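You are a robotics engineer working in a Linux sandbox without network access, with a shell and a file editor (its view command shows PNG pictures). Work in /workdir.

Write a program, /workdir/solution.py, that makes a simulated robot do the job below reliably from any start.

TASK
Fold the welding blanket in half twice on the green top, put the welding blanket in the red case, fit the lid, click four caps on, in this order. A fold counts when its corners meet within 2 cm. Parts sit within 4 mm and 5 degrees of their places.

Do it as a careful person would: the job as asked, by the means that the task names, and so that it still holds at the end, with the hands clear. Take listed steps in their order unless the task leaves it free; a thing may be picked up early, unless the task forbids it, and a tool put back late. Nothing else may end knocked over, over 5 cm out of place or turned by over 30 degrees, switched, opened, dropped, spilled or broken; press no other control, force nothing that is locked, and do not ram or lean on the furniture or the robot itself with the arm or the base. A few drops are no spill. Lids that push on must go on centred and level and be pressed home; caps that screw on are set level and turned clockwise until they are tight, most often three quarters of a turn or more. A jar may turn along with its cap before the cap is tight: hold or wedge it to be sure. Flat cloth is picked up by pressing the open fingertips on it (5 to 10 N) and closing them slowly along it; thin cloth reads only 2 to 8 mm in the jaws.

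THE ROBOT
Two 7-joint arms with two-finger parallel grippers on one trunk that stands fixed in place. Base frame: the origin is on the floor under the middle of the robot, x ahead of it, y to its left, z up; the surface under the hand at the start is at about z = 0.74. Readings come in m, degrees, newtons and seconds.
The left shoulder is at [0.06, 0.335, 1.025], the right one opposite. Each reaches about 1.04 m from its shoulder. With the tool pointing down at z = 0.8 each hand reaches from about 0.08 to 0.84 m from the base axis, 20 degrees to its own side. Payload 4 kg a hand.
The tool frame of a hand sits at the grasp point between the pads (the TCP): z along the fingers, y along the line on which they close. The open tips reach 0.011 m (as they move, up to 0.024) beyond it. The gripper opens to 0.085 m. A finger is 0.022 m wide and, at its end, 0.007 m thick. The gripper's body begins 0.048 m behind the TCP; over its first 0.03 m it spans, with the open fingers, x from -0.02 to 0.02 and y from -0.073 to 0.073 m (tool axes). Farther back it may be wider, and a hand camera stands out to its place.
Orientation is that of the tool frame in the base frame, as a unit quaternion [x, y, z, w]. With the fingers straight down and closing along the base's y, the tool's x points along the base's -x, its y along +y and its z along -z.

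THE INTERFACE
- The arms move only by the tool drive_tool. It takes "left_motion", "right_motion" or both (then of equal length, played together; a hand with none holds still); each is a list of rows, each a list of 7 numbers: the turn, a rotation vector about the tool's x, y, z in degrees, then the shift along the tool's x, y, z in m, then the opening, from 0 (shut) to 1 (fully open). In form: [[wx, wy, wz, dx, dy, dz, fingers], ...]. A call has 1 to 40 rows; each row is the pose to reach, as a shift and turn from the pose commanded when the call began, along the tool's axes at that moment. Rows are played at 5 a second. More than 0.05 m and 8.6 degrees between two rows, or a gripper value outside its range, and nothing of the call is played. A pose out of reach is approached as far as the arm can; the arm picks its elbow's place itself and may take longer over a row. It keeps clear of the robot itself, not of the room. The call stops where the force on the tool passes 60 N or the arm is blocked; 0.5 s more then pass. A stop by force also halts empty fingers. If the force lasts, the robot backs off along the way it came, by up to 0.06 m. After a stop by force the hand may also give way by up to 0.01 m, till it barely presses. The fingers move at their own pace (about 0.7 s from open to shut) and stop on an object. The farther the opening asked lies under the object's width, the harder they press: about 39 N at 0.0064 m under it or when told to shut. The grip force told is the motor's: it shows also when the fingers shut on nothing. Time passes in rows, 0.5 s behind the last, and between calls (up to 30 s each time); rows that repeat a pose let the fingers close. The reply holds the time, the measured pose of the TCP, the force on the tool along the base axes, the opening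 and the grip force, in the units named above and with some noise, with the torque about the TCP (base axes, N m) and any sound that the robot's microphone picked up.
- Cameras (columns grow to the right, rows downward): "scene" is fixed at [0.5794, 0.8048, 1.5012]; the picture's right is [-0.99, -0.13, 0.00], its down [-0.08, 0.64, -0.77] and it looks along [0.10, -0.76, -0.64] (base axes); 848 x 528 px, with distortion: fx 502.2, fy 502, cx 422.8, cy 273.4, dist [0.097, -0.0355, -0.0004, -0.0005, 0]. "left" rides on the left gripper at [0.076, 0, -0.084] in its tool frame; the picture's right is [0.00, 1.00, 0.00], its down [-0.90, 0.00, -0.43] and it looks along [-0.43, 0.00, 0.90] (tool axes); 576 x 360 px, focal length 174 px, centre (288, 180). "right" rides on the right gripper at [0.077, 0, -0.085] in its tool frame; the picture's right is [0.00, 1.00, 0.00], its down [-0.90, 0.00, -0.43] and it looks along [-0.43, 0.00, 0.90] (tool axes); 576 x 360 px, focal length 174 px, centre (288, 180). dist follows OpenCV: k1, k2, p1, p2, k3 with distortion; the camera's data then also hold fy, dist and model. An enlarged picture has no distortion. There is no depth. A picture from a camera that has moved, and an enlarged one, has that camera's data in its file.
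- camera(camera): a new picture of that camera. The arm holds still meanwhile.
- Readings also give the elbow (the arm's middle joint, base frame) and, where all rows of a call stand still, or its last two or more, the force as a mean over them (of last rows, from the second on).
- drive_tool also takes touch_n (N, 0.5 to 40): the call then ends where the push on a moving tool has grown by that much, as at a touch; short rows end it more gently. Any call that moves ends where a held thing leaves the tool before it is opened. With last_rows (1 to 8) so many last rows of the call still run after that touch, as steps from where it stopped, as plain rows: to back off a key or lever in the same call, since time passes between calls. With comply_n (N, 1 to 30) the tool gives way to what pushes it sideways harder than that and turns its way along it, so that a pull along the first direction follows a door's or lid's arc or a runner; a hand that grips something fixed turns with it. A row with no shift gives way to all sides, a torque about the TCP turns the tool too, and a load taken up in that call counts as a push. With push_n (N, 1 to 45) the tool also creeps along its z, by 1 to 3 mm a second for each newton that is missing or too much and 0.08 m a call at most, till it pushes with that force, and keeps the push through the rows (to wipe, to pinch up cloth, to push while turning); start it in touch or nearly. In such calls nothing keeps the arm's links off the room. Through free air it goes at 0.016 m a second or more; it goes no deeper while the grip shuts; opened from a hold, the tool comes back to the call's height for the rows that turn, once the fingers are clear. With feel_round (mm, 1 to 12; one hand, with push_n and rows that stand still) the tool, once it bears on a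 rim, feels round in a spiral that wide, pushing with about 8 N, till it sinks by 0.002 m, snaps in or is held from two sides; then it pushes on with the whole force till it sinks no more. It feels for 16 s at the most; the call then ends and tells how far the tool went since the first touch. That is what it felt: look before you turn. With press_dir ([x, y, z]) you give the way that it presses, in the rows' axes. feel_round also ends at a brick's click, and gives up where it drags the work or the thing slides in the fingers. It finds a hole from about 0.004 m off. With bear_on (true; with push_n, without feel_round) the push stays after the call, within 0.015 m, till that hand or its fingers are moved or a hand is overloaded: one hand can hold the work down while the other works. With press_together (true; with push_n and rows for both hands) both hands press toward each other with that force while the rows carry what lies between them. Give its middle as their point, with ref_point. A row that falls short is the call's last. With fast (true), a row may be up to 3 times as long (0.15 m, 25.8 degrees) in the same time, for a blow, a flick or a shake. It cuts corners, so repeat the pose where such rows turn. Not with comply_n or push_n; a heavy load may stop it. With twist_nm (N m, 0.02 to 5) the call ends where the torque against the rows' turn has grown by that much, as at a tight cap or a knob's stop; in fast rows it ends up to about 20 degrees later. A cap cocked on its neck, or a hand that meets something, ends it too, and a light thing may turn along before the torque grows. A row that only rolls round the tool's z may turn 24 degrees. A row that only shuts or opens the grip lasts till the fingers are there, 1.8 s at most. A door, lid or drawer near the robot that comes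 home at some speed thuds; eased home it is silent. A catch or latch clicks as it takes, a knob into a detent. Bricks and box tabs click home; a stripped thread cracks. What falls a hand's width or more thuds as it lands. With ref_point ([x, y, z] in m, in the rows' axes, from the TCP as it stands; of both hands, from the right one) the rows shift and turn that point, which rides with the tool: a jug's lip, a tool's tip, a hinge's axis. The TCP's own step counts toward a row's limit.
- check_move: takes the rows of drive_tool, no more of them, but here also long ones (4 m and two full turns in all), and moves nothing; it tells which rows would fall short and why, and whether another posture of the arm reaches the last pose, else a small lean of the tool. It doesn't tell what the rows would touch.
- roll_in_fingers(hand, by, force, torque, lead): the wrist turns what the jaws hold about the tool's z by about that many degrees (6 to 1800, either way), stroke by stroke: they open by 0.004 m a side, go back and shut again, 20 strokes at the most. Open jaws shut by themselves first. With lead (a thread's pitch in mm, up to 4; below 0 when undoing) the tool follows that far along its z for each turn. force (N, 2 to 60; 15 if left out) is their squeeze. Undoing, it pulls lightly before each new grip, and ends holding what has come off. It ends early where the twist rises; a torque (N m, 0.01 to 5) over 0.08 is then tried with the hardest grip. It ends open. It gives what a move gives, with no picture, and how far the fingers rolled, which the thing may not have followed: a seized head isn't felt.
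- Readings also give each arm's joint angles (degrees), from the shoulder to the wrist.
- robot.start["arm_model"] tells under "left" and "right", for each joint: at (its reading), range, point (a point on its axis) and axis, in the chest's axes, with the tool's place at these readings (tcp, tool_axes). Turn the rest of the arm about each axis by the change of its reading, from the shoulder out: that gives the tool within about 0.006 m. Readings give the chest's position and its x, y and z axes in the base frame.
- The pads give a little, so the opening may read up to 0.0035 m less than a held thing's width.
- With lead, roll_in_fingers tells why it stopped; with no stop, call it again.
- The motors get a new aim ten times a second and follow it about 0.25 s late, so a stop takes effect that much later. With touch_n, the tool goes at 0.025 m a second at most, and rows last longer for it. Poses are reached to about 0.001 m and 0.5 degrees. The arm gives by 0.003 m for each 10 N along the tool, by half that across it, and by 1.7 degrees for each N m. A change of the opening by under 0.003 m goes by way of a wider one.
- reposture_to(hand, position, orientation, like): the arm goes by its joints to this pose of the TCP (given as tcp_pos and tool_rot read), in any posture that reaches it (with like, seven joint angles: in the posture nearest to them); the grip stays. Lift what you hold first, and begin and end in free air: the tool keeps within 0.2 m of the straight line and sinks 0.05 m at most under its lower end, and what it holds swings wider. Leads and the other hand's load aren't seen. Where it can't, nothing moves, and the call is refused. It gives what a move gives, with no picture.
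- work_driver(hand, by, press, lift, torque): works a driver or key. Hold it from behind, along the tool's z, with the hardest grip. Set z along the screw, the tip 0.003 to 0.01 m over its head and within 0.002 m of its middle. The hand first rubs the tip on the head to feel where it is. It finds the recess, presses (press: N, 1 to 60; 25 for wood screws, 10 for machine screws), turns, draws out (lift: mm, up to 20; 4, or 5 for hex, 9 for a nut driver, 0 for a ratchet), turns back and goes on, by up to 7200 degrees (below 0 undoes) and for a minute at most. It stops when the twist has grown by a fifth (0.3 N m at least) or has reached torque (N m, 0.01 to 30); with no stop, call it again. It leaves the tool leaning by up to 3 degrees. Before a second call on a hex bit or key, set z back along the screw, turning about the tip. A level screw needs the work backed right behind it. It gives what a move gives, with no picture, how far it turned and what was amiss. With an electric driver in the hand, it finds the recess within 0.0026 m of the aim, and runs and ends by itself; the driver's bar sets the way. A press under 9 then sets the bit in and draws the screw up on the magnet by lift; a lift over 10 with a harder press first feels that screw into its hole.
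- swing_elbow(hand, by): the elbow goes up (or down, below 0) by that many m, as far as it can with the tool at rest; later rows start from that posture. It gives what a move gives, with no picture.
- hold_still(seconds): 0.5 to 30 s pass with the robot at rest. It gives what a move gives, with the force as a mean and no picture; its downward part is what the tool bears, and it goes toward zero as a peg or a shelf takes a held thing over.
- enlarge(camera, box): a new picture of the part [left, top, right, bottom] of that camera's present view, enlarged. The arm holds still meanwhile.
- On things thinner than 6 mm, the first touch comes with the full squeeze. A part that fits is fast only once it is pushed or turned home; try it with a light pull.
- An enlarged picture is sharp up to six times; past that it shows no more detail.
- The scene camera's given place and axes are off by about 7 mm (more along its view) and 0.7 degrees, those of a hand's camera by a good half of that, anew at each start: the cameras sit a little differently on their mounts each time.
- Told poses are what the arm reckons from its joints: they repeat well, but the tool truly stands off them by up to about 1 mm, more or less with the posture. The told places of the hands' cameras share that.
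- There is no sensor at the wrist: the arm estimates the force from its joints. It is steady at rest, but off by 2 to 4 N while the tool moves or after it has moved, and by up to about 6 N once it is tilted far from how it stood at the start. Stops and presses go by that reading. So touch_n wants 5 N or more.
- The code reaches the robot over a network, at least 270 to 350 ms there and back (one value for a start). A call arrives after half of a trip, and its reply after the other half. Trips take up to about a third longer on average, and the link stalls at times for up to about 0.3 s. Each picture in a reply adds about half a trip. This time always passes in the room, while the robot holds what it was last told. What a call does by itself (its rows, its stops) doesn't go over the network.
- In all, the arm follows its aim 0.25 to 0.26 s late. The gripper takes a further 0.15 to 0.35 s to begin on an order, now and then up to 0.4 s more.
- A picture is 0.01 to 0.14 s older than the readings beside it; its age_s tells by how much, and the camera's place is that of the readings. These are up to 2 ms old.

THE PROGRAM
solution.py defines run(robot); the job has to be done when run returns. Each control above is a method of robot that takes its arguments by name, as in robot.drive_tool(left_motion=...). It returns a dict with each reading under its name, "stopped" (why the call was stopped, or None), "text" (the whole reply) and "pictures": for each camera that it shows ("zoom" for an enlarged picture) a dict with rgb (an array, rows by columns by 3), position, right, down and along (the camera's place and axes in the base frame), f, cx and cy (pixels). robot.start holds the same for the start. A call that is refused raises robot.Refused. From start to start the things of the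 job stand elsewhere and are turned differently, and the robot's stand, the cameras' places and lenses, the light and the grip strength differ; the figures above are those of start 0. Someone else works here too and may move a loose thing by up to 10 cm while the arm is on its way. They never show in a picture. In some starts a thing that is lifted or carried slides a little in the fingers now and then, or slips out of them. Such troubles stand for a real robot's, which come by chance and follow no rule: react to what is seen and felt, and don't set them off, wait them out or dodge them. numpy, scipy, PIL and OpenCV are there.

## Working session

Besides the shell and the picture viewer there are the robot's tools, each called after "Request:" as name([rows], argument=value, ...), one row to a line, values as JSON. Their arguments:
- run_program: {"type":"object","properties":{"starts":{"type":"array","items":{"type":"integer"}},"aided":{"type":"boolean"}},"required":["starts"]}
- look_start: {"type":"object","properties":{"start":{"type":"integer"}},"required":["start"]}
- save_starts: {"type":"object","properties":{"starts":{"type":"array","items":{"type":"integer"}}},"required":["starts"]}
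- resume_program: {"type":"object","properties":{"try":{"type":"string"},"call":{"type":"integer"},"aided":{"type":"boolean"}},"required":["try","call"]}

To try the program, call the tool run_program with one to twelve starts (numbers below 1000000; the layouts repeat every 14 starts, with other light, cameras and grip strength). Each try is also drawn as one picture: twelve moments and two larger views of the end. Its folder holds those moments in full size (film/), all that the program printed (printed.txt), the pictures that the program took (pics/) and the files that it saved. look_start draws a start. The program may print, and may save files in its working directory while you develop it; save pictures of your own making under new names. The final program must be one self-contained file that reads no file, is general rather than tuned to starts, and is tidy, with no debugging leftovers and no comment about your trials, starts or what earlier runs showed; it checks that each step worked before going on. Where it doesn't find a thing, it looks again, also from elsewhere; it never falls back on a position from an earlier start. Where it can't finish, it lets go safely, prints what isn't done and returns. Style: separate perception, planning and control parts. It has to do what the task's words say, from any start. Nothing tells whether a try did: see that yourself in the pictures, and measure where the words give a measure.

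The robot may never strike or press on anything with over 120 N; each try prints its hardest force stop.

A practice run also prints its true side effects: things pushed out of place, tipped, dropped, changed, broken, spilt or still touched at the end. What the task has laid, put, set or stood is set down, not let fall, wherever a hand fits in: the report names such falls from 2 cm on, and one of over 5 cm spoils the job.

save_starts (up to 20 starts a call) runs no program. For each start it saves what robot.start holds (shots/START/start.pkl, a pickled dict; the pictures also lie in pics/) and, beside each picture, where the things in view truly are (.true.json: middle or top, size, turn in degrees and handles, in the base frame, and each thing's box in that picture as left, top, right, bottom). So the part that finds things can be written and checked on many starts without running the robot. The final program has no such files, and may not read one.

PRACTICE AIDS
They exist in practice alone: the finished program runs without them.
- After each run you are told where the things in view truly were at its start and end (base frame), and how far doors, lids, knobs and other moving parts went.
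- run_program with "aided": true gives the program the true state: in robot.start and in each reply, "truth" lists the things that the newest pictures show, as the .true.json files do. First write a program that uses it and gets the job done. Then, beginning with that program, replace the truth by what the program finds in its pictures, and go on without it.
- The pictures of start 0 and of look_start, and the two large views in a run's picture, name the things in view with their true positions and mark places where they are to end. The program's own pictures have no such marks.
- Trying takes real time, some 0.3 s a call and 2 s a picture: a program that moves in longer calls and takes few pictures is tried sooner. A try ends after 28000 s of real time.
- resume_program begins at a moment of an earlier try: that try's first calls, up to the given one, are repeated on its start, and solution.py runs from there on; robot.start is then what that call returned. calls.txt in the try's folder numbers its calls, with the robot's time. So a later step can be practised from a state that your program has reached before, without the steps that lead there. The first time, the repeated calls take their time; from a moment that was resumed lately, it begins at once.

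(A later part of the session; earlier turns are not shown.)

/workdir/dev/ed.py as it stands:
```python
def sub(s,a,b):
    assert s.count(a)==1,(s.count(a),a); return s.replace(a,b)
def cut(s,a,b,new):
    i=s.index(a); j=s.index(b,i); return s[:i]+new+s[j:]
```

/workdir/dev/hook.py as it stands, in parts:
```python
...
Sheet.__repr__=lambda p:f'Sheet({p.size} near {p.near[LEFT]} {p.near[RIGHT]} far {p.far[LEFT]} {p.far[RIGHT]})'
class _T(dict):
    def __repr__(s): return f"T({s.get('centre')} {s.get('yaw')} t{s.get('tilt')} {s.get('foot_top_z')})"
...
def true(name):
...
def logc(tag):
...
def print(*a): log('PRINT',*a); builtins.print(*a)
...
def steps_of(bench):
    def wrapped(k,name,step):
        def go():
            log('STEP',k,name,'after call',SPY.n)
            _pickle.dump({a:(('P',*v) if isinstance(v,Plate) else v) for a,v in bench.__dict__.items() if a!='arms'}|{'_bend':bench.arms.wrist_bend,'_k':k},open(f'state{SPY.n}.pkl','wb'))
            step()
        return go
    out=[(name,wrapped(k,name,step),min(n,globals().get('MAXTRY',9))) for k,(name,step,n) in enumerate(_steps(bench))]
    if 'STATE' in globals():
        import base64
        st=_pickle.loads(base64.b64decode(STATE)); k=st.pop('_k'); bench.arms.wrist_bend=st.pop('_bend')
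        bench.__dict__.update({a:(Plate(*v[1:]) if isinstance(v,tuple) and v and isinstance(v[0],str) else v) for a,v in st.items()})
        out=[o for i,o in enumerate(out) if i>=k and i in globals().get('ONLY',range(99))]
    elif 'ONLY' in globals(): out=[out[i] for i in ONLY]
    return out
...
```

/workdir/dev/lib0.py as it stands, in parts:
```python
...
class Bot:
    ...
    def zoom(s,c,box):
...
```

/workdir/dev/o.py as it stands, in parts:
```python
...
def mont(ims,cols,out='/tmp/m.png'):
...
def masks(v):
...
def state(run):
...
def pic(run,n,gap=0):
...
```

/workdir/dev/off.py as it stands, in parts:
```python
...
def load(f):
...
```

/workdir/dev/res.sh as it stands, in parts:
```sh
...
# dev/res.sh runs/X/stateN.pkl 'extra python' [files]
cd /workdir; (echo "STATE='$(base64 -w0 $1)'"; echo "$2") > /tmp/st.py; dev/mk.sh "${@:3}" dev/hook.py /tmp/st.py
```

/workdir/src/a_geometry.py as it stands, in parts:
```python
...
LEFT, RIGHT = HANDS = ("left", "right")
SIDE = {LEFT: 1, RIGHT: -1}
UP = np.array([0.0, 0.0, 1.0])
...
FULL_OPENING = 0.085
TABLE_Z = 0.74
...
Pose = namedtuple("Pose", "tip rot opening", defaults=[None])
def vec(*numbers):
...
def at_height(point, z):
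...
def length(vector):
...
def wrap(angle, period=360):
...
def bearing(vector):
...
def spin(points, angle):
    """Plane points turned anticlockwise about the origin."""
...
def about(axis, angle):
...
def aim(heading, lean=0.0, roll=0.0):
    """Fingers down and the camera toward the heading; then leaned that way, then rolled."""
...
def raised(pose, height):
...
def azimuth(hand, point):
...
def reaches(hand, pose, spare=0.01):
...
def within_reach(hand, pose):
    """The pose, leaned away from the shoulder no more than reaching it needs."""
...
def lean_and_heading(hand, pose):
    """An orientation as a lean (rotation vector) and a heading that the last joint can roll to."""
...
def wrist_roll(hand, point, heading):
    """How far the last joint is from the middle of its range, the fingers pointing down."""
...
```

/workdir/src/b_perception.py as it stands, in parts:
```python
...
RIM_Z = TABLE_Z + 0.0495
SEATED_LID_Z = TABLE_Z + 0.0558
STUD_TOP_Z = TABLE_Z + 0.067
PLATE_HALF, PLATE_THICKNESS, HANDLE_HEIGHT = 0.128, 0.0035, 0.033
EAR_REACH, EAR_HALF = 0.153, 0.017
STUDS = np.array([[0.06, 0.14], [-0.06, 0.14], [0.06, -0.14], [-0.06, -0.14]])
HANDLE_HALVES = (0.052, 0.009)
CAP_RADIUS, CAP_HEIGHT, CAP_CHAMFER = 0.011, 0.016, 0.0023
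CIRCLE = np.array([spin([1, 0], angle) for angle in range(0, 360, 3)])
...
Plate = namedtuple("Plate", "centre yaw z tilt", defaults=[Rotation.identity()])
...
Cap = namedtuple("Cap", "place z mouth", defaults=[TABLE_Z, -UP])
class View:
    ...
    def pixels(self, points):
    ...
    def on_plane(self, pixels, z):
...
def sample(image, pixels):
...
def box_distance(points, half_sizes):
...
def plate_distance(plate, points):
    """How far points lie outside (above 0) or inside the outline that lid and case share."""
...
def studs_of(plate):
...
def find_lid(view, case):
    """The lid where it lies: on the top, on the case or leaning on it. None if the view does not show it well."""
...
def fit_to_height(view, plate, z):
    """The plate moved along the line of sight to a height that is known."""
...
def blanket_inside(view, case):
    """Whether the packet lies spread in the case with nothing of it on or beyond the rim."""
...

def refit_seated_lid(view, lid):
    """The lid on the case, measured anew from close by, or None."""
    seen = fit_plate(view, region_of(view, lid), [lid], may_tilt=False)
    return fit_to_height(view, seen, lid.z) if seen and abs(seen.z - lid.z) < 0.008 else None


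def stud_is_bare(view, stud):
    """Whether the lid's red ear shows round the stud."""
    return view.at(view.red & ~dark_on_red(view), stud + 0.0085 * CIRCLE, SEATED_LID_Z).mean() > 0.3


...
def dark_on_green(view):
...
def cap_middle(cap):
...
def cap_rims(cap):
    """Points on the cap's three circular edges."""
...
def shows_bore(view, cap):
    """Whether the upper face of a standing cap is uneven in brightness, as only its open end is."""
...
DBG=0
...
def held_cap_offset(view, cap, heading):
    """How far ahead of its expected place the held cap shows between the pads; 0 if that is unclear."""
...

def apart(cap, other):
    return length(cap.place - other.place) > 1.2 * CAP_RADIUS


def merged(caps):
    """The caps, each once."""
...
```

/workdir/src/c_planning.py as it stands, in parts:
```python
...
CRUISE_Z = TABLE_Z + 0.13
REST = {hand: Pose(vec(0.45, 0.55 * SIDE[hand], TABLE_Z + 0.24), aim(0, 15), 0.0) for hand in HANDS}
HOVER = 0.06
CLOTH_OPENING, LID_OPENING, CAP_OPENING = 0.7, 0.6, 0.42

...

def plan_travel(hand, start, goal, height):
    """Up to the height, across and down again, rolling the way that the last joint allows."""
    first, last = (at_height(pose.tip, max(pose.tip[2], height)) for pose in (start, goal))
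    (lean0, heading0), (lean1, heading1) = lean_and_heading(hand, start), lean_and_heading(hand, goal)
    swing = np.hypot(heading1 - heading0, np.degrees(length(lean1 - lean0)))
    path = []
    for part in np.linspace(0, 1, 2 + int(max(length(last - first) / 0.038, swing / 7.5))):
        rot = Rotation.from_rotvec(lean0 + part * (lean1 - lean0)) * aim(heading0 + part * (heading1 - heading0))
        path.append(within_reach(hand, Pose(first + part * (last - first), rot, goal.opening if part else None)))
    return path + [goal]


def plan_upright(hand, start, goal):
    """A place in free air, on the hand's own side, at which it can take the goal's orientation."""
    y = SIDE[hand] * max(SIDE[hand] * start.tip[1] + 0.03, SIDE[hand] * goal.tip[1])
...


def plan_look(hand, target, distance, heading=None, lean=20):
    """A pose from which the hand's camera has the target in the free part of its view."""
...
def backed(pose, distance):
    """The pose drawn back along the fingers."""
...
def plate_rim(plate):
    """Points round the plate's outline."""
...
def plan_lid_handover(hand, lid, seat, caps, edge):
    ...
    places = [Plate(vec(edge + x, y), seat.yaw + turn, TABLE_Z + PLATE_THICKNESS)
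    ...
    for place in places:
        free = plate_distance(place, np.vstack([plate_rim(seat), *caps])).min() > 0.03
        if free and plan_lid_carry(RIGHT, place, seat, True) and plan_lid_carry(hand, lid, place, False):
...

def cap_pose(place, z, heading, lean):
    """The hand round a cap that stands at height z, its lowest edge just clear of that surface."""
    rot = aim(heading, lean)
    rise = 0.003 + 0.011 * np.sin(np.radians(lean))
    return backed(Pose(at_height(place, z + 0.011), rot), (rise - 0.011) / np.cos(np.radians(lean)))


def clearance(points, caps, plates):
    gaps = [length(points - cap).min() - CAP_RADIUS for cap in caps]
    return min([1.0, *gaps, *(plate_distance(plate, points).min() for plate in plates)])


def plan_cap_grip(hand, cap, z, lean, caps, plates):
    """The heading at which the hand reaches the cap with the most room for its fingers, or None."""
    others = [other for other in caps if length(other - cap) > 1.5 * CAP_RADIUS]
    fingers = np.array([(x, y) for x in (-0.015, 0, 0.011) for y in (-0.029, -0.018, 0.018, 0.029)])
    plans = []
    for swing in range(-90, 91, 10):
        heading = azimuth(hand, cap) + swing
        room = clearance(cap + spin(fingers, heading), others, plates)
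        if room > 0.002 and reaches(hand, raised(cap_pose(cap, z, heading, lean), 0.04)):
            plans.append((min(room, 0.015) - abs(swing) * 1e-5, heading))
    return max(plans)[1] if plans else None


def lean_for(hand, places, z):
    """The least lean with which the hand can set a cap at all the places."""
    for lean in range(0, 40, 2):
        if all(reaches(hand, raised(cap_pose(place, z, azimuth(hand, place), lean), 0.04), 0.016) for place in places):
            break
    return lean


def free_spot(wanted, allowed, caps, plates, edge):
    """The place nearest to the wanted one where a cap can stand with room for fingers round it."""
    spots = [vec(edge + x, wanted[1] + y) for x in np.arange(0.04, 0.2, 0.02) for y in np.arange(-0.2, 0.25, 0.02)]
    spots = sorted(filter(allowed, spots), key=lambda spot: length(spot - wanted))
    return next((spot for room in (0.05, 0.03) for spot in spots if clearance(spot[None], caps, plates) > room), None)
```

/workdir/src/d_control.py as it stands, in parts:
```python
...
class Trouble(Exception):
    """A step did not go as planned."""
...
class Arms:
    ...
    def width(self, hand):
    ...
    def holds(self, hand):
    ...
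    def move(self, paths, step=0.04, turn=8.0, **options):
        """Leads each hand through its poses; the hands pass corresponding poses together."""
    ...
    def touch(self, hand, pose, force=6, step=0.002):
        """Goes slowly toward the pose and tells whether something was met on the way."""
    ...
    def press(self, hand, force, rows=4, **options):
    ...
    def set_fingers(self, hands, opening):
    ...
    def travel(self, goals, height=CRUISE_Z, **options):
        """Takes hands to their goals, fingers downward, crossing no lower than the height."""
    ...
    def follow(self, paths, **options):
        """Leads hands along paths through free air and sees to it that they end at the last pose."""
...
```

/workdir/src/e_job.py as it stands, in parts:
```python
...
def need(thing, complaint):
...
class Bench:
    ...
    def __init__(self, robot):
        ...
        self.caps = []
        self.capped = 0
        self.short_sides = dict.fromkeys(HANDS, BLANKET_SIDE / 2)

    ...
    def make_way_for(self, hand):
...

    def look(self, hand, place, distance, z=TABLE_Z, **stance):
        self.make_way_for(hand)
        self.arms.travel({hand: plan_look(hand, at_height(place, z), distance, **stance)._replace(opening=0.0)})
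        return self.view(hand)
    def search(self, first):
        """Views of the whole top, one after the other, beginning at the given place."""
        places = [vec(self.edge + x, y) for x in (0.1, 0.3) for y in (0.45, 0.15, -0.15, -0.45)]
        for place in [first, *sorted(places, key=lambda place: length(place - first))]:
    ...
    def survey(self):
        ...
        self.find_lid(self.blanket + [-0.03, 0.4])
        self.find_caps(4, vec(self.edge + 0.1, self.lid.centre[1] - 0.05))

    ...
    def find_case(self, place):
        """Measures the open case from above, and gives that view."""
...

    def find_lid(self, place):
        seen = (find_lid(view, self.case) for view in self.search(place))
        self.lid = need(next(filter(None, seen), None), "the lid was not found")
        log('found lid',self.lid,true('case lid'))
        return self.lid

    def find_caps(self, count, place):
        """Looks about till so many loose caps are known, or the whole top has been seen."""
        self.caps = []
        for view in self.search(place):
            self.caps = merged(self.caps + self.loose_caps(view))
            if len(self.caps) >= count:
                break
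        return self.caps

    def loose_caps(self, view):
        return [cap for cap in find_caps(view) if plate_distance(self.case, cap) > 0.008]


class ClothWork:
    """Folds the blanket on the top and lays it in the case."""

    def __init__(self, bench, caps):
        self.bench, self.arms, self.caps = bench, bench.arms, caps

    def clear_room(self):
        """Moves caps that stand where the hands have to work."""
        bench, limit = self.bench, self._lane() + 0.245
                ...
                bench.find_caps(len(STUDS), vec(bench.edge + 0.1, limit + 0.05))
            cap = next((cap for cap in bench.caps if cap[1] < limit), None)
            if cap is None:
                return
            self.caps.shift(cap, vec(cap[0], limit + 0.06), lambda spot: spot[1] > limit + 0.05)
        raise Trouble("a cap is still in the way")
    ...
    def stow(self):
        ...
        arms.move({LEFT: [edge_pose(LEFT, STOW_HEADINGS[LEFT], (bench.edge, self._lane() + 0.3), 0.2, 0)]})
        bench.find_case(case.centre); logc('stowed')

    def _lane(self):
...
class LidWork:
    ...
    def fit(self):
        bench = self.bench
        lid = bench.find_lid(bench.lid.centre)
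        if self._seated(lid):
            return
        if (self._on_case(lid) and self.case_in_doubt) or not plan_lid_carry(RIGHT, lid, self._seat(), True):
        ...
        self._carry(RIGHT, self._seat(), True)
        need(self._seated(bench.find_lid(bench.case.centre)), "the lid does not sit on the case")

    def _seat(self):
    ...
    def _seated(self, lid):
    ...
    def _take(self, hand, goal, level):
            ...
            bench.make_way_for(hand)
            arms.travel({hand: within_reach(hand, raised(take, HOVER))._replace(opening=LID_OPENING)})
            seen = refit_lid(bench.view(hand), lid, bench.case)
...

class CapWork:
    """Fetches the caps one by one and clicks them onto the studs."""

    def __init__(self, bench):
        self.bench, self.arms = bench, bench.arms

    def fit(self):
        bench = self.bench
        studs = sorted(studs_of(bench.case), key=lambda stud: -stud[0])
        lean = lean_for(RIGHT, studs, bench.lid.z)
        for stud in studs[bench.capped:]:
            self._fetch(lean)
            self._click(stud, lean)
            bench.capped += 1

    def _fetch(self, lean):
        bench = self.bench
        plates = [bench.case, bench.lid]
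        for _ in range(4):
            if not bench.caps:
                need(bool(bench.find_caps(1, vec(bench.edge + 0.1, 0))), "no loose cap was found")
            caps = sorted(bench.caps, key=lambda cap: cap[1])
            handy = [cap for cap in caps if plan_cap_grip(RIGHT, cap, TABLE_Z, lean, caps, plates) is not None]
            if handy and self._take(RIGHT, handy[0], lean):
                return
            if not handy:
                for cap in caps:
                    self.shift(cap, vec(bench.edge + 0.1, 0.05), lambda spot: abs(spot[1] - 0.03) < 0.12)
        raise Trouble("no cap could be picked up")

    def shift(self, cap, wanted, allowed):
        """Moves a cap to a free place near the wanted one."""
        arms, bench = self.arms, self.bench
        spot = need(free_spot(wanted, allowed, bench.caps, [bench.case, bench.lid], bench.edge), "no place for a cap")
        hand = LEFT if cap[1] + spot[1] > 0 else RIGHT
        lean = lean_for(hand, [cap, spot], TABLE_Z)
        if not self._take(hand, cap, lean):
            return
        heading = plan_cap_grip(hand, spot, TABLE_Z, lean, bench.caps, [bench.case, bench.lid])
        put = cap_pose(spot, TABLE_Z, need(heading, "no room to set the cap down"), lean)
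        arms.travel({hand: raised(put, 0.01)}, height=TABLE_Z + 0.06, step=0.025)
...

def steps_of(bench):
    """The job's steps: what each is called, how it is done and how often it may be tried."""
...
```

```bash
cd /workdir && python3 - <<'E'
exec(open('dev/ed.py').read())
s=open('src/c_planning.py').read()
s=sub(s,"HOVER = 0.06\n","LID_HOVER, CAP_HOVER = 0.06, 0.04\n")
s=sub(s,"np.vstack([plate_rim(seat), *caps])","np.vstack([plate_rim(seat), *(cap.place for cap in caps)])")
s=s[:s.index("def cap_pose")]+'''def cap_pose(place, z, heading, lean):
    """The hand round a cap that rests at height z, its lowest edge just clear of that surface."""
    rise = 0.003 + 0.011 * abs(np.sin(np.radians(lean)))
    return backed(Pose(at_height(place, z + 0.011), aim(heading, lean)), (rise - 0.011) / np.cos(np.radians(lean)))


def hand_points(pose):
    """Points on the fingers, opened for a cap, on the gripper's body and on its camera."""
    half = CAP_OPENING * FULL_OPENING / 2
    flank = [(0.011, half, 0), (0.011, half + 0.008, 0), (0.012, half + 0.009, -0.015), (0.013, half + 0.011, -0.03),
             (0.019, half + 0.034, -0.05), (0.02, 0.07, -0.075), (0.02, 0, -0.07), (0.04, 0.03, -0.1)]
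    points = [np.multiply(point, (x, y, 1)) for point in flank for x in (-1, 0, 1) for y in (-1, 1)]
    return pose.tip + pose.rot.apply([*points, (0.095, 0, -0.1)])


def clearance(points, caps, plates):
    """How near the points come to the caps, or to the plates with their ears and handle."""
    flat, z = points[:, :2], points[:, 2]
    solids = [(length(flat - cap.place) - CAP_RADIUS, z - cap.z - 2 * CAP_RADIUS) for cap in caps]
    for plate in plates:
        local = np.abs(spin(flat - plate.centre, -plate.yaw))
        solids += [(box_distance(local, PLATE_HALF), z - plate.z),
                   (box_distance(local - STUDS[0], EAR_HALF - 0.002), np.abs(z - plate.z) - CAP_HEIGHT),
                   (box_distance(local, HANDLE_HALVES), z - plate.z - HANDLE_HEIGHT)]
    return min(np.maximum(*solid).min() for solid in solids)


def plan_cap_grip(hand, cap, leans, caps, plates):
    """The hand's pose at the cap with the most room for the fingers, or None. A lying cap is taken
    across its round side, and one in a tight place with the front of the pads."""
    others = [other for other in caps if apart(cap, other)]
    if cap.mouth[2]:
        headings = azimuth(hand, cap.place) + np.array(sorted(range(-120, 121, 10), key=abs))
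    else:
        headings = bearing(cap.mouth) + np.array([0, 180])
    for short in (0, 0.006):
        poses = [cap_pose(cap.place - spin([np.copysign(short, lean), 0], heading), cap.z, heading, lean)
                 for lean in leans for heading in headings if wrist_roll(hand, cap.place, heading) < 150]
        rooms = [(clearance(hand_points(pose), others, plates), pose) for pose in poses if reaches(hand, raised(pose, 0.04))]
        for least in (0.012, 0.006, 0.002):
            for room, pose in rooms:
                if room > least:
                    return pose
    return None


def carried(pose, cap, spot, heading):
    """The pose of the hand that has the cap, turned to the heading and setting it on the top at the spot."""
    turn = about("z", heading - bearing(pose.rot.apply([1, 0, 0])))
    return Pose(at_height(spot, TABLE_Z) + turn.apply(pose.tip - at_height(cap.place, cap.z)), turn * pose.rot)


def turning_heading(place):
    """The heading at which the right hand can lean far both ways."""
    return azimuth(RIGHT, place) - 90


def plan_quarter_turn(cap, caps, plates):
    """The right hand's poses before and after it tips a toppled cap a quarter turn toward upright, or None."""
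    heading, leans = turning_heading(cap.place), (60, -30)
    if not cap.mouth[2]:
        heading += wrap(bearing(cap.mouth) - heading, 180)
        leans = leans if cap.mouth[:2] @ spin([1, 0], heading) > 0 else leans[::-1]
    before, after = (aim(heading, lean) for lean in leans)
    turn = after * before.inv()
    turned = cap._replace(mouth=turn.apply(cap.mouth).round(6))
    take = Pose(at_height(cap.place, cap.z + (0.012 if leans[0] > 0 else 0.009)), before)
    put = Pose(cap_middle(turned) + turn.apply(take.tip - cap_middle(cap)), after)
    put = raised(put, max(0, cap.z + 0.001 - hand_points(put)[:12, 2].min()))
    others = [other for other in caps if apart(cap, other)]
    possible = all(reaches(RIGHT, raised(pose, 0.035)) and clearance(hand_points(pose), others, plates) > 0.025
                   for pose in (take, put))
    return (take, put) if possible and abs(heading - turning_heading(cap.place)) < 25 else None


def lean_for(hand, places, z):
    """The least lean with which the hand can set a cap at all the places."""
    for lean in range(0, 40, 2):
        if all(reaches(hand, raised(cap_pose(place, z, azimuth(hand, place), lean), CAP_HOVER), 0.016) for place in places):
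            break
    return lean


def free_spot(wanted, allowed, room, caps, plates, edge):
    """The allowed place nearest to the wanted one where a cap has so much room, or at least room for fingers."""
    spots = [vec(edge + x, wanted[1] + y) for x in np.arange(0.06, 0.2, 0.02) for y in np.arange(-0.2, 0.25, 0.02)]
    spots = sorted(filter(allowed, spots), key=lambda spot: length(spot - wanted))
    return next((spot for least in (room, 0.7 * room, 0.032) for spot in spots
                 if clearance(at_height(spot, TABLE_Z)[None], caps, plates) > least), None)


def plan_cap_route(hand, start, goal, plates, edge):
    """A way for a held cap that keeps over the top, off its edge, and as high as what it passes asks."""
    path = []
    parts = np.linspace(0, 1, 2 + int(length(goal.tip - start.tip) / 0.02))
    for part, rot in zip(parts, turning(hand, start, goal, parts)):
        place = start.tip[:2] + part * (goal.tip - start.tip)[:2]
        from_ends = min(length(place - pose.tip[:2]) for pose in (start, goal))
        place[0] += np.clip(edge + 0.14 - place[0], 0, from_ends)
        tops = [plate.z + CAP_HOVER for plate in plates if plate_distance(plate, place) < 0.055]
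        path.append(within_reach(hand, Pose(at_height(place, max([TABLE_Z + 0.03, *tops]) + 0.006), rot)))
    return [start._replace(tip=at_height(start.tip, max(start.tip[2], path[0].tip[2]))), *path[1:], goal]


'''
s=cut(s,"def plan_travel","def plan_upright",'''def turning(hand, start, goal, parts):
    """Orientations on the way from one pose to another, rolling the way that the last joint allows."""
    (lean0, heading0), (lean1, heading1) = lean_and_heading(hand, start), lean_and_heading(hand, goal)
    return [Rotation.from_rotvec(lean0 + part * (lean1 - lean0)) * aim(heading0 + part * (heading1 - heading0))
            for part in parts]


def plan_travel(hand, start, goal, height):
    """Up to the height, across and down again."""
    first, last = (at_height(pose.tip, max(pose.tip[2], height)) for pose in (start, goal))
    (lean0, heading0), (lean1, heading1) = lean_and_heading(hand, start), lean_and_heading(hand, goal)
    swing = np.hypot(heading1 - heading0, np.degrees(length(lean1 - lean0)))
    parts = np.linspace(0, 1, 2 + int(max(length(last - first) / 0.038, swing / 7.5)))
    return [within_reach(hand, Pose(first + part * (last - first), rot, goal.opening if part else None))
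            for part, rot in zip(parts, turning(hand, start, goal, parts))] + [goal]


''')
open('src/c_planning.py','w').write(s)

s=open('src/e_job.py').read()
s=sub(s,"        self.capped = 0\n","        self.clicked = set()\n")
s=sub(s,"raised(take, HOVER)","raised(take, LID_HOVER)")
s=sub(s,"for y in (0.45, 0.15, -0.15, -0.45)]","for y in (0.5, 0.2, -0.1, -0.4, -0.65)]")
s=cut(s,"    def find_lid(self, place):","class ClothWork",'''    def find_lid(self, place):
        """Measures the lid wherever it lies, and gives that view."""
        for view in self.search(place):
            lid = find_lid(view, self.case)
            if lid:
                self.lid = lid
                log('found lid',self.lid,true('case lid'))
                return view
        raise Trouble("the lid was not found")

    def find_caps(self, count, place):
        """Looks about till so many loose caps are known, or the whole top has been seen."""
        self.caps = []
        for view in self.search(place):
            self.caps = merged(self.caps + self.loose_caps(view))
            if len(self.caps) >= count:
                break
        log('found caps',self.caps)

    def loose_caps(self, view):
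        return [cap for cap in find_caps(view, self.lid) if is_loose(cap, self.case)]

    def obstacles(self):
        return self.caps, [self.case, self.lid]


''')
s=sub(s,"self.find_caps(4, vec(","self.find_caps(len(STUDS), vec(")
s=sub(s,"if cap[1] < limit)","if cap.place[1] < limit)")
s=sub(s,"self.caps.shift(cap, vec(cap[0], limit + 0.06), lambda spot: spot[1] > limit + 0.05)","self.caps.shift(cap, vec(cap.place[0], limit + 0.06), lambda spot: spot[1] > limit + 0.05, 0.05)")
s=sub(s,"        lid = bench.find_lid(bench.lid.centre)\n","        bench.find_lid(bench.lid.centre)\n        lid = bench.lid\n")
s=sub(s,"        need(self._seated(bench.find_lid(bench.case.centre)),","        bench.find_lid(bench.case.centre)\n        need(self._seated(bench.lid),")
s=cut(s,"class CapWork","def steps_of",'''class CapWork:
    """Fetches the caps one by one and clicks them onto the studs."""

    def __init__(self, bench):
        self.bench, self.arms = bench, bench.arms

    def fit(self):
        bench = self.bench
        bare = self._bare_studs()
        if len(bench.caps) < len(bare):
            bench.find_caps(len(bare), self._middle())
        for index in sorted(bare, key=lambda index: -studs_of(bench.case)[index, 0]):
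            lean = lean_for(RIGHT, studs_of(bench.case), SEATED_LID_Z)
            self._fetch(lean)
            try:
                self._set_on(index, lean)
            finally:
                if self.arms.holds(RIGHT):
                    self._put_back(lean)
        need(not self._bare_studs(), "a stud is still bare")
        for index in set(range(len(STUDS))) - bench.clicked:
            self._press_home(index)

    def _middle(self):
        """The place where caps are handed over and set upright."""
        return vec(self.bench.edge + 0.14, max(-0.04, self.bench.case.centre[1] + 0.3))

    def _place_case(self, lid):
        bench = self.bench
        bench.lid = lid
        bench.case = bench.case._replace(centre=lid.centre, yaw=bench.case.yaw + wrap(lid.yaw - bench.case.yaw, 180))

    def _bare_studs(self):
        """Looks at the shut case from above and tells which studs have no cap."""
        bench = self.bench
        for _ in range(2):
            place = bench.case.centre
            view = bench.find_lid(place)
            need(abs(bench.lid.z - SEATED_LID_Z) < 0.008, "the lid is not on the case")
            self._place_case(fit_to_height(view, bench.lid, SEATED_LID_Z))
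            if length(bench.case.centre - place) < 0.03:
                break
        bare = {index for index, stud in enumerate(studs_of(bench.case)) if stud_is_bare(view, stud)}
        bench.clicked -= bare
        log('bare',bare,bench.clicked)
        return bare

    def _fetch(self, lean):
        """Gets an upright cap into the right hand."""
        bench, middle = self.bench, self._middle()
        for _ in range(10):
            if not bench.caps:
                bench.find_caps(1, middle)
            cap = need(min(bench.caps, key=lambda cap: cap.place[1], default=None), "no loose cap was found")
            cap = self._examine(RIGHT if plan_cap_grip(RIGHT, Cap(cap.place), [lean], [], [bench.case]) else None, cap)
            if not cap:
                continue
            upright = cap.mouth[2] < 0
            grip = upright and plan_cap_grip(RIGHT, cap, [lean], *bench.obstacles())
            turn = not upright and plan_quarter_turn(cap, *bench.obstacles())
            if grip and self._take(RIGHT, cap, grip):
                return
            if turn:
                self._tip_over(cap, *turn)
            elif not grip:
                self._move(cap, free_spot(middle, lambda spot: abs(spot[1] - middle[1]) < 0.1, 0.11,
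                                          *bench.obstacles(), bench.edge))
        raise Trouble("no cap could be picked up")

    def shift(self, cap, wanted, allowed, room):
        """Moves a cap to a free place near the wanted one."""
        cap = self._examine(None, cap)
        if cap:
            self._move(cap, free_spot(wanted, allowed, room, *self.bench.obstacles(), self.bench.edge))

    def _examine(self, hand, cap):
        """The cap as it shows from close above, or None if it is no longer there."""
        bench = self.bench
        hand = hand or (LEFT if cap.place[1] > 0 else RIGHT)
        view = bench.look(hand, cap.place, 0.19, cap.z, lean=16, opening=CAP_OPENING)
        seen = sorted(bench.loose_caps(view), key=lambda other: length(other.place - cap.place))
        bench.caps = merged(seen + [other for other in bench.caps if apart(cap, other)])
        log('cap',cap,seen[:1],true('black cap'))
        if not seen or length(seen[0].place - cap.place) > 0.012:
            return None
        column, row = (int(number) for number in view.pixels(cap_middle(seen[0])))
        view = bench.view(hand, [column - 64, row - 40, column + 64, row + 40])
        cap = next((other for other in find_caps(view, bench.lid) if not apart(other, seen[0])), seen[0])
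        bench.caps[0] = cap._replace(mouth=UP) if cap.mouth[2] and shows_bore(view, cap) else cap
        log('zoom',bench.caps[0])
        return bench.caps[0]

    def _take(self, hand, cap, grip):
        """Shuts the fingers on the cap, and tells whether they hold it."""
        arms, bench = self.arms, self.bench
        bench.make_way_for(hand)
        near = length(arms.told[hand].tip - grip.tip) < 0.15
        arms.travel({hand: backed(raised(grip, 0.01), 0.02)._replace(opening=CAP_OPENING)}, 0 if near else CRUISE_Z)
        need(not arms.touch(hand, grip, 10, 0.005), "the fingers met something beside the cap")
        arms.set_fingers([hand], 0.0)
        if not 0.018 < arms.width(hand) < 0.0235:
            self._release(hand)
            return False
        bench.caps = [other for other in bench.caps if apart(cap, other)]
        return True

    def _carry(self, hand, goal):
        route = plan_cap_route(hand, self.arms.told[hand], goal, self.bench.obstacles()[1], self.bench.edge)
        self.arms.follow({hand: route}, step=0.025)
        need(self.arms.holds(hand), "the cap slipped from the fingers")

    def _set_down(self, hand, pose, cap):
        self.arms.touch(hand, raised(pose, -0.001))
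        self._release(hand)
        self.bench.caps.append(cap)

    def _release(self, hand):
        self.arms.set_fingers([hand], CAP_OPENING)
        self.arms.move({hand: [backed(raised(self.arms.told[hand], 0.01), 0.02)]}, step=0.02)

    def _move(self, cap, spot):
        """Carries a cap to the spot; one that lies on its side is turned so that it can be tipped there."""
        spot = need(spot, "there is no free place for a cap")
        for hand in sorted(HANDS, key=lambda hand: -SIDE[hand] * cap.place[1]):
            for lean in (12, 24, 0, -12, -24, 36, -36, 48):
                grip = plan_cap_grip(hand, cap, [lean], *self.bench.obstacles())
                put = grip and carried(grip, cap, spot, azimuth(hand, spot) if cap.mouth[2] else turning_heading(spot))
                if put and reaches(hand, raised(put, 0.03)):
                    if self._take(hand, cap, grip):
                        self._carry(hand, raised(put, 0.012))
                        self._set_down(hand, put, Cap(spot))
                    return
        raise Trouble("a cap is out of reach")

    def _tip_over(self, cap, take, put):
        if self._take(RIGHT, cap, take):
            self.arms.move({RIGHT: [raised(take, 0.015), raised(put, 0.015)]}, step=0.01)
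            self._set_down(RIGHT, put, Cap(cap.place))

    def _put_back(self, lean):
        spot = free_spot(self._middle(), lambda spot: True, 0.11, *self.bench.obstacles(), self.bench.edge)
        put = cap_pose(need(spot, "there is no free place for a cap"), TABLE_Z, azimuth(RIGHT, spot), lean)
        self._carry(RIGHT, raised(put, 0.012))
        self._set_down(RIGHT, put, Cap(spot))

    def _set_on(self, index, lean):
        """Brings the held cap over the stud, corrects by what the camera shows there, and presses it on."""
        arms, bench = self.arms, self.bench
        stud = studs_of(bench.case)[index]
        heading = azimuth(RIGHT, stud)
        self._carry(RIGHT, cap_pose(stud, SEATED_LID_Z + CAP_HOVER, heading, lean))
        view = bench.view(RIGHT)
        self._place_case(need(refit_seated_lid(view, bench.lid), "the case is not where it was"))
        offset = held_cap_offset(view, Cap(stud, SEATED_LID_Z + CAP_HOVER), heading)
        home = cap_pose(studs_of(bench.case)[index] - offset, SEATED_LID_Z, heading, lean)
        log('stud',studs_of(bench.case)[index],'held',stud+offset,[t for t in true('black cap') if t['centre'][2]>.82],true('red case'))
        arms.move({RIGHT: [raised(home, 0.02)]}, step=0.015)
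        arms.touch(RIGHT, home)
        snaps = arms.snaps
        arms.press(RIGHT, 25, feel_round=4)
        log('above home',arms.told[RIGHT].tip-home.tip)
        need(arms.snaps > snaps or abs(arms.told[RIGHT].tip[2] - home.tip[2]) < 0.006, "the cap did not go onto its stud")
        self._release(RIGHT)
        if arms.snaps > snaps:
            bench.clicked.add(index)

    def _press_home(self, index):
        """Presses with the shut fingertips on a cap that sits on its stud but has not clicked."""
        arms = self.arms
        stud = studs_of(self.bench.case)[index]
        rot = aim(azimuth(RIGHT, stud), max(4, lean_for(RIGHT, [stud + [0.01, 0]], SEATED_LID_Z)))
        top = Pose(at_height(stud, SEATED_LID_Z + CAP_HEIGHT) + rot.apply([0.01, 0, 0]), rot, 0.0)
        snaps = arms.snaps
        arms.travel({RIGHT: raised(top, 0.02)})
        need(arms.touch(RIGHT, raised(top, -0.005)), "the cap is not on its stud")
        log('top',arms.told[RIGHT].tip-top.tip)
        for force in (25, 40):
            if arms.snaps == snaps:
                arms.press(RIGHT, force, rows=10)
                log('top',arms.told[RIGHT].tip-top.tip)
        arms.move({RIGHT: [raised(top, 0.03)]}, step=0.01)
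        need(arms.snaps > snaps, "a cap has not clicked")
        self.bench.clicked.add(index)


''')
s=sub(s,'''    def look(self, hand, place, distance, z=TABLE_Z, **stance):
        self.make_way_for(hand)
        self.arms.travel({hand: plan_look(hand, at_height(place, z), distance, **stance)._replace(opening=0.0)})''','''    def look(self, hand, place, distance, z=TABLE_Z, lean=20, opening=0.0):
        self.make_way_for(hand)
        self.arms.travel({hand: plan_look(hand, at_height(place, z), distance, lean=lean)._replace(opening=opening)})''')
s=sub(s,"        bench.find_case(case.centre); logc('stowed')\n","        view = bench.find_case(case.centre); logc('stowed')\n        need(blanket_inside(view, bench.case), \"the blanket does not lie in the case\")\n")
open('src/e_job.py','w').write(s)
s=open('src/b_perception.py').read()
s=sub(s,"def apart(",'''def is_loose(cap, case):
    """False for a cap on a stud, and for what shows within the open case."""
    if cap.z > RIM_Z:
        return length(studs_of(case) - cap.place).min() > CAP_RADIUS
    return box_distance(spin(cap.place - case.centre, -case.yaw), PLATE_HALF) > 0.005


def apart(''')
open('src/b_perception.py','w').write(s)
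s=open('dev/hook.py').read()
s=sub(s,"class _T(dict)","Cap.__repr__=lambda c:f'C({c.place} z{c.z:.3f} '+({-1:'up',1:'DOWN'}.get(int(c.mouth[2])) or f'SIDE{bearing(c.mouth):.0f}')+')'\nclass _T(dict)")
s=sub(s,"if a!='arms'}|{","if a!='arms'}|{'caps':[tuple(c) for c in bench.caps],")
s=sub(s,"        out=[o for i,o","        bench.caps=[Cap(*c) if isinstance(c,tuple) else Cap(c) for c in bench.caps]\n        out=[o for i,o")
open('dev/hook.py','w').write(s)
E
cat > /tmp/t.py <<'E'
exec(open('/workdir/dev/o.py').read())
import re
log=print
for r in('037_start2','037_start3','037_start7','037_start12'):
    st=state(r); lid=st['lid']._replace(z=SEATED_LID_Z,tilt=Rotation.identity())
    L=[l for l in open(f'/workdir/runs/{r}/log.txt') if l.startswith('stud')]
    for f,l in zip(sorted(glob.glob(f'/workdir/runs/{r}/pics/*zoom.png')),L):
        n=int(f[-12:-9])-1; v=pic(r,n,.0216)
        T=[np.array(eval(x)) for x in re.findall(r'T\((\[[^]]*\])',l)]
        held=[t for t in T if t[2]>.83][0]; case=T[-1]
        stud=np.array(l[6:l.index(']')].split(),float)
        s=refit_seated_lid(v,lid)
        ts=min(studs_of(Plate(case[:2],-90,0)),key=lambda p:length(p-stud))
        R=Rotation.from_matrix(v.told_axes@np.array([[0,1,0],[-.9026,0,-.4305],[-.4305,0,.9026]])); tip=v.told_origin+R.apply([-.077,0,.108]); lean=np.degrees(np.arccos(-R.apply([0,0,1])[2])); hd=azimuth(RIGHT,stud)
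        d=tip-cap_pose(stud,0,hd,lean).tip
        c=Cap(stud+d[:2],d[2])
        print(r,n,'stud err',s and (min(studs_of(s),key=lambda p:length(p-stud))-ts).round(4)*1000,'held',held_cap_offset(v,c,hd)*1000,(held[:2]-c.place)*1000,[int(stud_is_bare(v,p)) for p in studs_of(lid)],[(c.place.round(3),int(c.mouth[2])) for c in find_caps(v,lid) if is_loose(c,st['case'])])
E
python3 /tmp/t.py; grep -h "^Sheet" runs/03[27]_*/log.txt | cut -c8-21 | awk '{printf "%d,%d ", $1*1000,$2*1000}' | tr ' ' '\n' | sort | tr '\n' ' '
```

```text
037_start2 220 stud err [ 5.1 -0.9] held [-1.5945  0.3198] [-2.2517  0.5769] [1, 1, 0, 0] []
037_start2 237 stud err [4.9 0.1] held [-0.8733  0.044 ] [-2.2345 -0.3483] [0, 1, 0, 0] []
037_start2 281 stud err [ 1.5 -1.1] held [-2.2677  0.7026] [-2.5193  0.8686] [0, 0, 1, 1] []
037_start2 297 stud err None held [-1.8781  0.1474] [-3.4762 -0.4026] [0, 0, 0, 1] []
037_start3 208 stud err [ 0.5 -1. ] held [-12.6604  -0.1274] [-10.3845   1.4485] [1, 1, 0, 0] []
037_start3 225 stud err [-0.9 -1.8] held [-0.6618  0.0932] [0.3583 0.4841] [1, 0, 0, 0] [(array([ 1.105, -0.178]), 0), (array([ 0.851, -0.481]), 0)]
037_start3 263 stud err [-0.8  0.7] held [1.0996 0.0175] [1.8344 0.5887] [0, 0, 1, 1] [(array([0.549, 0.07 ]), -1)]
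037_start3 279 stud err [-1.6  0.5] held [ 0.0835 -0.0181] [0.2244 0.8143] [0, 0, 1, 0] []
037_start7 205 stud err [ 0.1 -2.8] held [-0.1062 -0.001 ] [0.0434 1.0322] [1, 1, 0, 0] []
037_start7 253 stud err [ 0.4 -2.9] held [-0.3465  0.0491] [-0.002   0.9024] [1, 0, 0, 0] []
037_start7 269 stud err None held [-0.6083 -0.0092] [-0.5594  1.34  ] [0, 0, 1, 1] []
037_start7 285 stud err None held [-0.0963  0.021 ] [0.5509 1.282 ] [0, 0, 1, 0] []
037_start12 219 stud err [ 1.4 -2.5] held [ 0.346  -0.0919] [0.5776 0.8664] [1, 1, 0, 0] []
037_start12 235 stud err [ 1.3 -2.4] held [-1.1272  0.1296] [-1.5278  1.3637] [0, 1, 0, 0] []
037_start12 273 stud err [ 0.1 -1.9] held [ 1.2723 -0.5213] [-1.0749  0.926 ] [0, 0, 1, 1] []
193,198 194,195 194,195 195,195 195,198 195,199 196,401 196,402 196,402 196,402 196,403 197,401 197,401 197,401 197,401 197,402 197,402 197,402 197,402 197,402 197,402 197,402 197,402 197,402 197,402 197,403 197,403 197,403 198,197 198,197 198,197 198,402 198,403 199,195 199,195 199,196 199,196 199,196 199,197 199,198 199,202 200,194 200,197 200,197 200,198 200,198 200,198 200,199 201,195 201,195 201,196 201,196 201,197 201,197 201,198 201,202 201,202 202,196 202,196 202,197 203,199 203,199 383,403 384,401 384,402 384,403 384,403 385,403 385,403 385,403 385,403 385,403 386,402 387,401 398,402 399,402 399,402 399,403 399,403 399,403 400,191 400,192 400,400 400,403 400,403 400,403 400,403 401,192 401,193 402,192 402,192 402,397 403,192 403,192 403,192 403,193 404,191 404,192 
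```

```bash
cd /workdir && python3 - <<'E'
exec(open('dev/ed.py').read())
s=open('src/b_perception.py').read()
s=cut(s,"def refit_seated_lid","def stud_is_bare",'''def find_stud(view, expected):
    """The bare stud near the expected place, seen from above as a small spot in the red ear; or None."""
    labels, count = ndimage.label(ndimage.binary_fill_holes(view.red) & ~view.red)
    spots = [view.on_plane(np.argwhere(labels == label)[:, ::-1], STUD_TOP_Z - 0.002) for label in range(1, count + 1)]
    studs = [spot for spot in spots if len(spot) > 5 and spot.std(0).max() < 0.004 and length(spot.mean(0) - expected) < 0.02]
    if DBG: print([len(s) for s in studs])
    return max(studs, key=len).mean(0) if studs else None


''')
open('src/b_perception.py','w').write(s)
s=open('src/e_job.py').read()
s=cut(s,"        self._place_case(need(refit_seated","        arms.move({RIGHT: [raised(home, 0.02)]}",'''        seen = need(find_stud(view, stud), "the stud is not where it was")
        offset = held_cap_offset(view, Cap(stud, SEATED_LID_Z + CAP_HOVER), heading)
        home = cap_pose(seen - offset, SEATED_LID_Z, heading, lean)
        log('stud',stud,seen,'held',stud+offset,[t for t in true('black cap') if t['centre'][2]>.82],true('red case'))
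''')
open('src/e_job.py','w').write(s)
s=open('/tmp/t.py').read()
s=s.replace("s=refit_seated_lid(v,lid)","DBG=1; s=find_stud(v,stud); DBG=0")
s=s[:s.index("        R=Rot")]+"        print(r,n,s is not None and (s-ts).round(4)*1000)\n"
s+='''
ims=[]
for n in(225,263):
    v=pic('037_start3',n,.0216); d,_=dark_on_green(v); im=v.rgb[:,:,::-1].astype(np.uint8).copy(); m=masks(v); m[d&v.clear]=255
    for c in find_caps(v,state('037_start3')['lid']): cv2.circle(im,tuple(int(x) for x in v.pixels(cap_middle(c))),16,(255,255,0))
    ims+=[im,m]
mont(ims,2)
'''
open('/tmp/t.py','w').write(s)
E
python3 /tmp/t.py | paste - -
```

```text
[48]	037_start2 220 [ 3.6 -0.8]
[44]	037_start2 237 [ 3.2 -0.8]
[44]	037_start2 281 [ 2.3 -0.4]
[50]	037_start2 297 [ 2.5 -0.1]
[50]	037_start3 208 [ 0.7 -1. ]
[41]	037_start3 225 [ 0.4 -1.3]
[34]	037_start3 263 [-0.4 -0.3]
[38]	037_start3 279 [-0.6 -0.3]
[57]	037_start7 205 [ 0.9 -1.6]
[56]	037_start7 253 [ 0.7 -1.7]
[56]	037_start7 269 [ 0. -2.]
[51]	037_start7 285 [ 0.1 -1.8]
[47]	037_start12 219 [ 0.9 -1.7]
[45]	037_start12 235 [ 1.5 -1.7]
[48]	037_start12 273 [ 0.6 -1.4]
```

View /tmp/m.png

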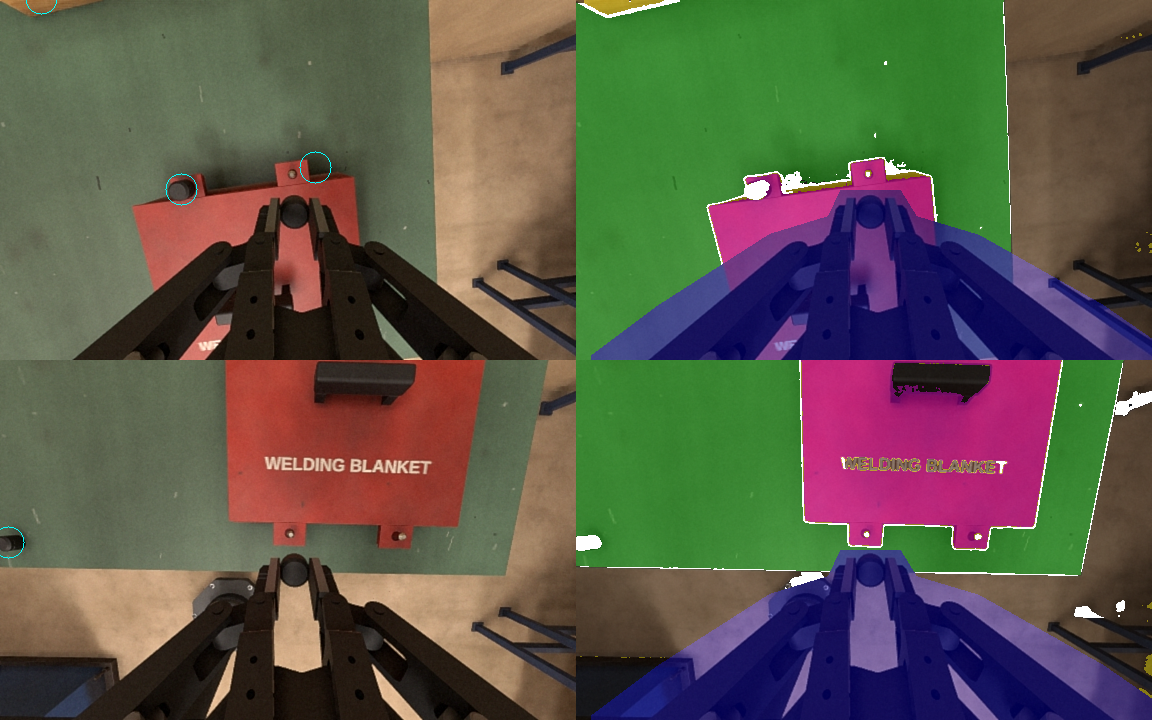

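```bash
cd /workdir && cat > /tmp/t.py <<'E'
exec(open('/workdir/dev/o.py').read())
import re,sys
from multiprocessing import Pool
_fit=fit_cap; INFO=[]
def fit_cap(view,pixels,z):
    c=_fit(view,pixels,z)
    if c:
        out=pixels-pixels.mean(0); out/=length(out)[:,None]
        d=np.abs(np.stack([np.log((sample(view.rgb[...,k],pixels+1.5*out)+8)/(sample(view.rgb[...,k],pixels-1.5*out)+8)) for k in range(3)])).max(0)
        ps=(cap_middle(c)-view.origin)@view.axes[:,2]/view.focal
        g=(pixels@CIRCLE.T-(view.pixels(cap_rims(c))@CIRCLE.T).max(0)).max(1)
        INFO.append((c,np.median(d),np.percentile(np.abs(g),80)*ps*1000,ps*1000,min(pixels.min(),575-pixels[:,0].max())))
    return c
def job(r):
    st=state(r); txt=open(f'/workdir/runs/{r}/log.txt').read()
    T=[np.array(eval(x))[:2] for x in re.findall(r'\[[-0-9.]+, [-0-9.]+, 0.7(?:48|51)\]',txt)]
    s0=pickle.load(open(f'/workdir/runs/{r}/state28.pkl','rb')); T+=[np.array(c if len(c)==2 else c[0]) for c in s0['caps']]
    res=[]
    fs=sorted(glob.glob(f'/workdir/runs/{r}/pics/*_[lr]*.png'))
    for f in fs:
        n=int(f.split('/')[-1][:3])
        if n==0 or 40<n<165: continue
        v=pic(r,n,.036); INFO.clear(); find_caps(v,st['lid'] if n>190 else Plate(*s0['lid'][1:]))
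        res+=[(min(length(i[0].place-t) for t in T)<.015,r,n,*i) for i in INFO if is_loose(i[0],st['case'])]
    return res
R=sum(Pool(4).map(job,[os.path.basename(p) for p in glob.glob('/workdir/runs/03[27]_*')]),[])
A=np.array([x[4:] for x in R if x[0]]); print(len(A)); print(np.percentile(A,[0,2,10,50,90,98,100],axis=0).T); print(np.percentile(A[:,1]/A[:,2],[50,90,98,100]))
for x in R:
    if not x[0]: print(x[1:3],x[3].place.round(2),x[3].z,int(x[3].mouth[2]),np.round(x[4:],2))
E
python3 /tmp/t.py | cut -c1-120 | head -60
```

```text
320
[[  0.3849   0.4804   0.5517   0.8279   1.2206   1.5084   1.6276]
 [  0.1884   0.2097   0.2776   0.5152   0.9295   1.1845   1.5226]
 [  0.7283   0.8537   1.0414   1.8658   2.3099   2.5152   2.5766]
 [  0.3267   0.8059  23.6234 140.145  172.3508 188.4835 204.4923]]
[0.3086 0.4856 0.6214 0.7019]
('032_start12', 5) [ 1.11 -0.31] 0.74 -1 [0.13 2.51 2.04 6.65]
('032_start12', 9) [ 1.08 -0.42] 0.74 -1 [ 0.16  2.13  2.   16.63]
('032_start12', 9) [ 1.12 -0.42] 0.74 -1 [ 0.17  1.96  2.1  27.64]
('032_start12', 9) [ 1.08 -0.36] 0.74 -1 [ 0.23  2.65  2.09 46.22]
('032_start12', 9) [ 1.11 -0.31] 0.74 -1 [ 0.12  2.65  2.27 71.99]
('037_start2', 24) [ 1.07 -0.29] 0.74 -1 [ 0.17  2.46  1.98 49.19]
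('037_start2', 228) [ 0.86 -0.39] 0.74 -1 [  0.3    2.26   1.39 180.46]
('032_start9', 6) [ 1.12 -0.32] 0.74 -1 [0.22 2.11 2.01 7.03]
('032_start9', 6) [ 1.11 -0.22] 0.74 -1 [ 0.14  2.34  2.16 47.74]
('032_start9', 9) [ 1.07 -0.24] 0.74 -1 [0.17 1.38 1.89 6.34]
('032_start9', 9) [ 1.07 -0.2 ] 0.74 -1 [ 0.13  2.01  1.97 26.83]
('032_start9', 9) [ 1.19 -0.08] 0.74 -1 [ 0.32  2.46  2.49 65.3 ]
('032_start6', 5) [ 1.07 -0.24] 0.74 -1 [ 0.11  2.19  2.05 31.45]
('032_start6', 5) [ 1.07 -0.21] 0.74 -1 [ 0.14  2.64  2.1  46.97]
('032_start6', 5) [ 1.17 -0.14] 0.74 0 [ 0.33  2.58  2.46 70.92]
('032_start6', 6) [ 1.11 -0.15] 0.74 -1 [  0.19   2.13   2.88 161.14]
('032_start6', 8) [ 1.12 -0.27] 0.74 -1 [ 0.16  2.53  2.07 34.75]
('032_start6', 8) [ 1.12 -0.25] 0.74 -1 [ 0.14  2.56  2.11 46.08]
('037_start12', 5) [ 1.11 -0.31] 0.74 -1 [0.15 2.38 2.03 6.65]
('037_start12', 5) [ 1.07 -0.24] 0.74 -1 [ 0.16  1.91  2.03 31.82]
('037_start12', 9) [ 1.12 -0.42] 0.74 -1 [ 0.14  2.04  2.1  26.86]
('037_start12', 9) [ 1.07 -0.31] 0.74 -1 [ 0.23  1.7   2.16 66.18]
('037_start12', 19) [ 1.12 -0.36] 0.74 -1 [ 0.37  2.02  2.17 36.57]
('037_start12', 202) [ 1.08 -0.6 ] 0.74 -1 [ 0.23  2.11  1.53 37.46]
('037_start12', 301) [ 1.15 -0.64] 0.74 -1 [0.36 1.69 1.33 3.28]
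('037_start7', 6) [ 1.12 -0.31] 0.74 -1 [ 0.23  2.35  2.04 10.73]
('037_start7', 9) [ 1.13 -0.15] 0.74 -1 [ 0.3   2.83  2.29 77.46]
('037_start7', 10) [ 1.07 -0.21] 0.74 -1 [  0.19   3.04   2.77 188.7 ]
('037_start7', 20) [ 1.05 -0.15] 0.74 -1 [ 0.4   2.21  1.87 18.94]
('037_start7', 262) [ 0.85 -0.48] 0.74 -1 [  0.84   2.03   1.34 159.15]
('032_start0', 10) [ 0.38 -0.58] 0.74 0 [ 0.81  2.3   1.75 37.77]
('032_start0', 17) [ 0.9  -0.53] 0.74 -1 [ 0.34  2.46  1.89 30.85]
('032_start0', 17) [ 0.41 -0.69] 0.74 0 [ 0.79  2.17  2.11 63.95]
('032_start0', 23) [0.76 0.29] 0.7423597972816004 0 [0.7  1.19 1.41 1.54]
('032_start1', 24) [0.82 0.38] 0.7430486183924448 0 [ 0.76  2.25  1.53 46.78]
('037_start3', 24) [0.77 0.35] 0.7433832731951113 0 [0.68 1.3  1.4  1.34]
('037_start3', 171) [0.98 0.25] 0.74 0 [0.26 1.77 0.72 2.6 ]
('037_start3', 184) [0.66 0.05] 0.74 0 [ 0.65  2.21  1.91 52.8 ]
('037_start3', 192) [ 1.12 -0.52] 0.74 -1 [ 0.13  2.32  1.55 22.21]
('037_start3', 225) [ 1.1  -0.18] 0.74 0 [0.27 1.   1.21 8.67]
('037_start3', 225) [ 0.85 -0.48] 0.74 0 [  0.81   1.17   1.37 159.83]
('037_start3', 234) [ 1.1  -0.19] 0.74 0 [0.08 1.68 1.21 5.03]
('032_start3', 24) [0.77 0.35] 0.7437200186738607 -1 [0.73 2.21 1.41 1.17]
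('032_start3', 39) [ 1.11 -0.15] 0.74 -1 [ 0.39  1.5   1.92 38.05]
```

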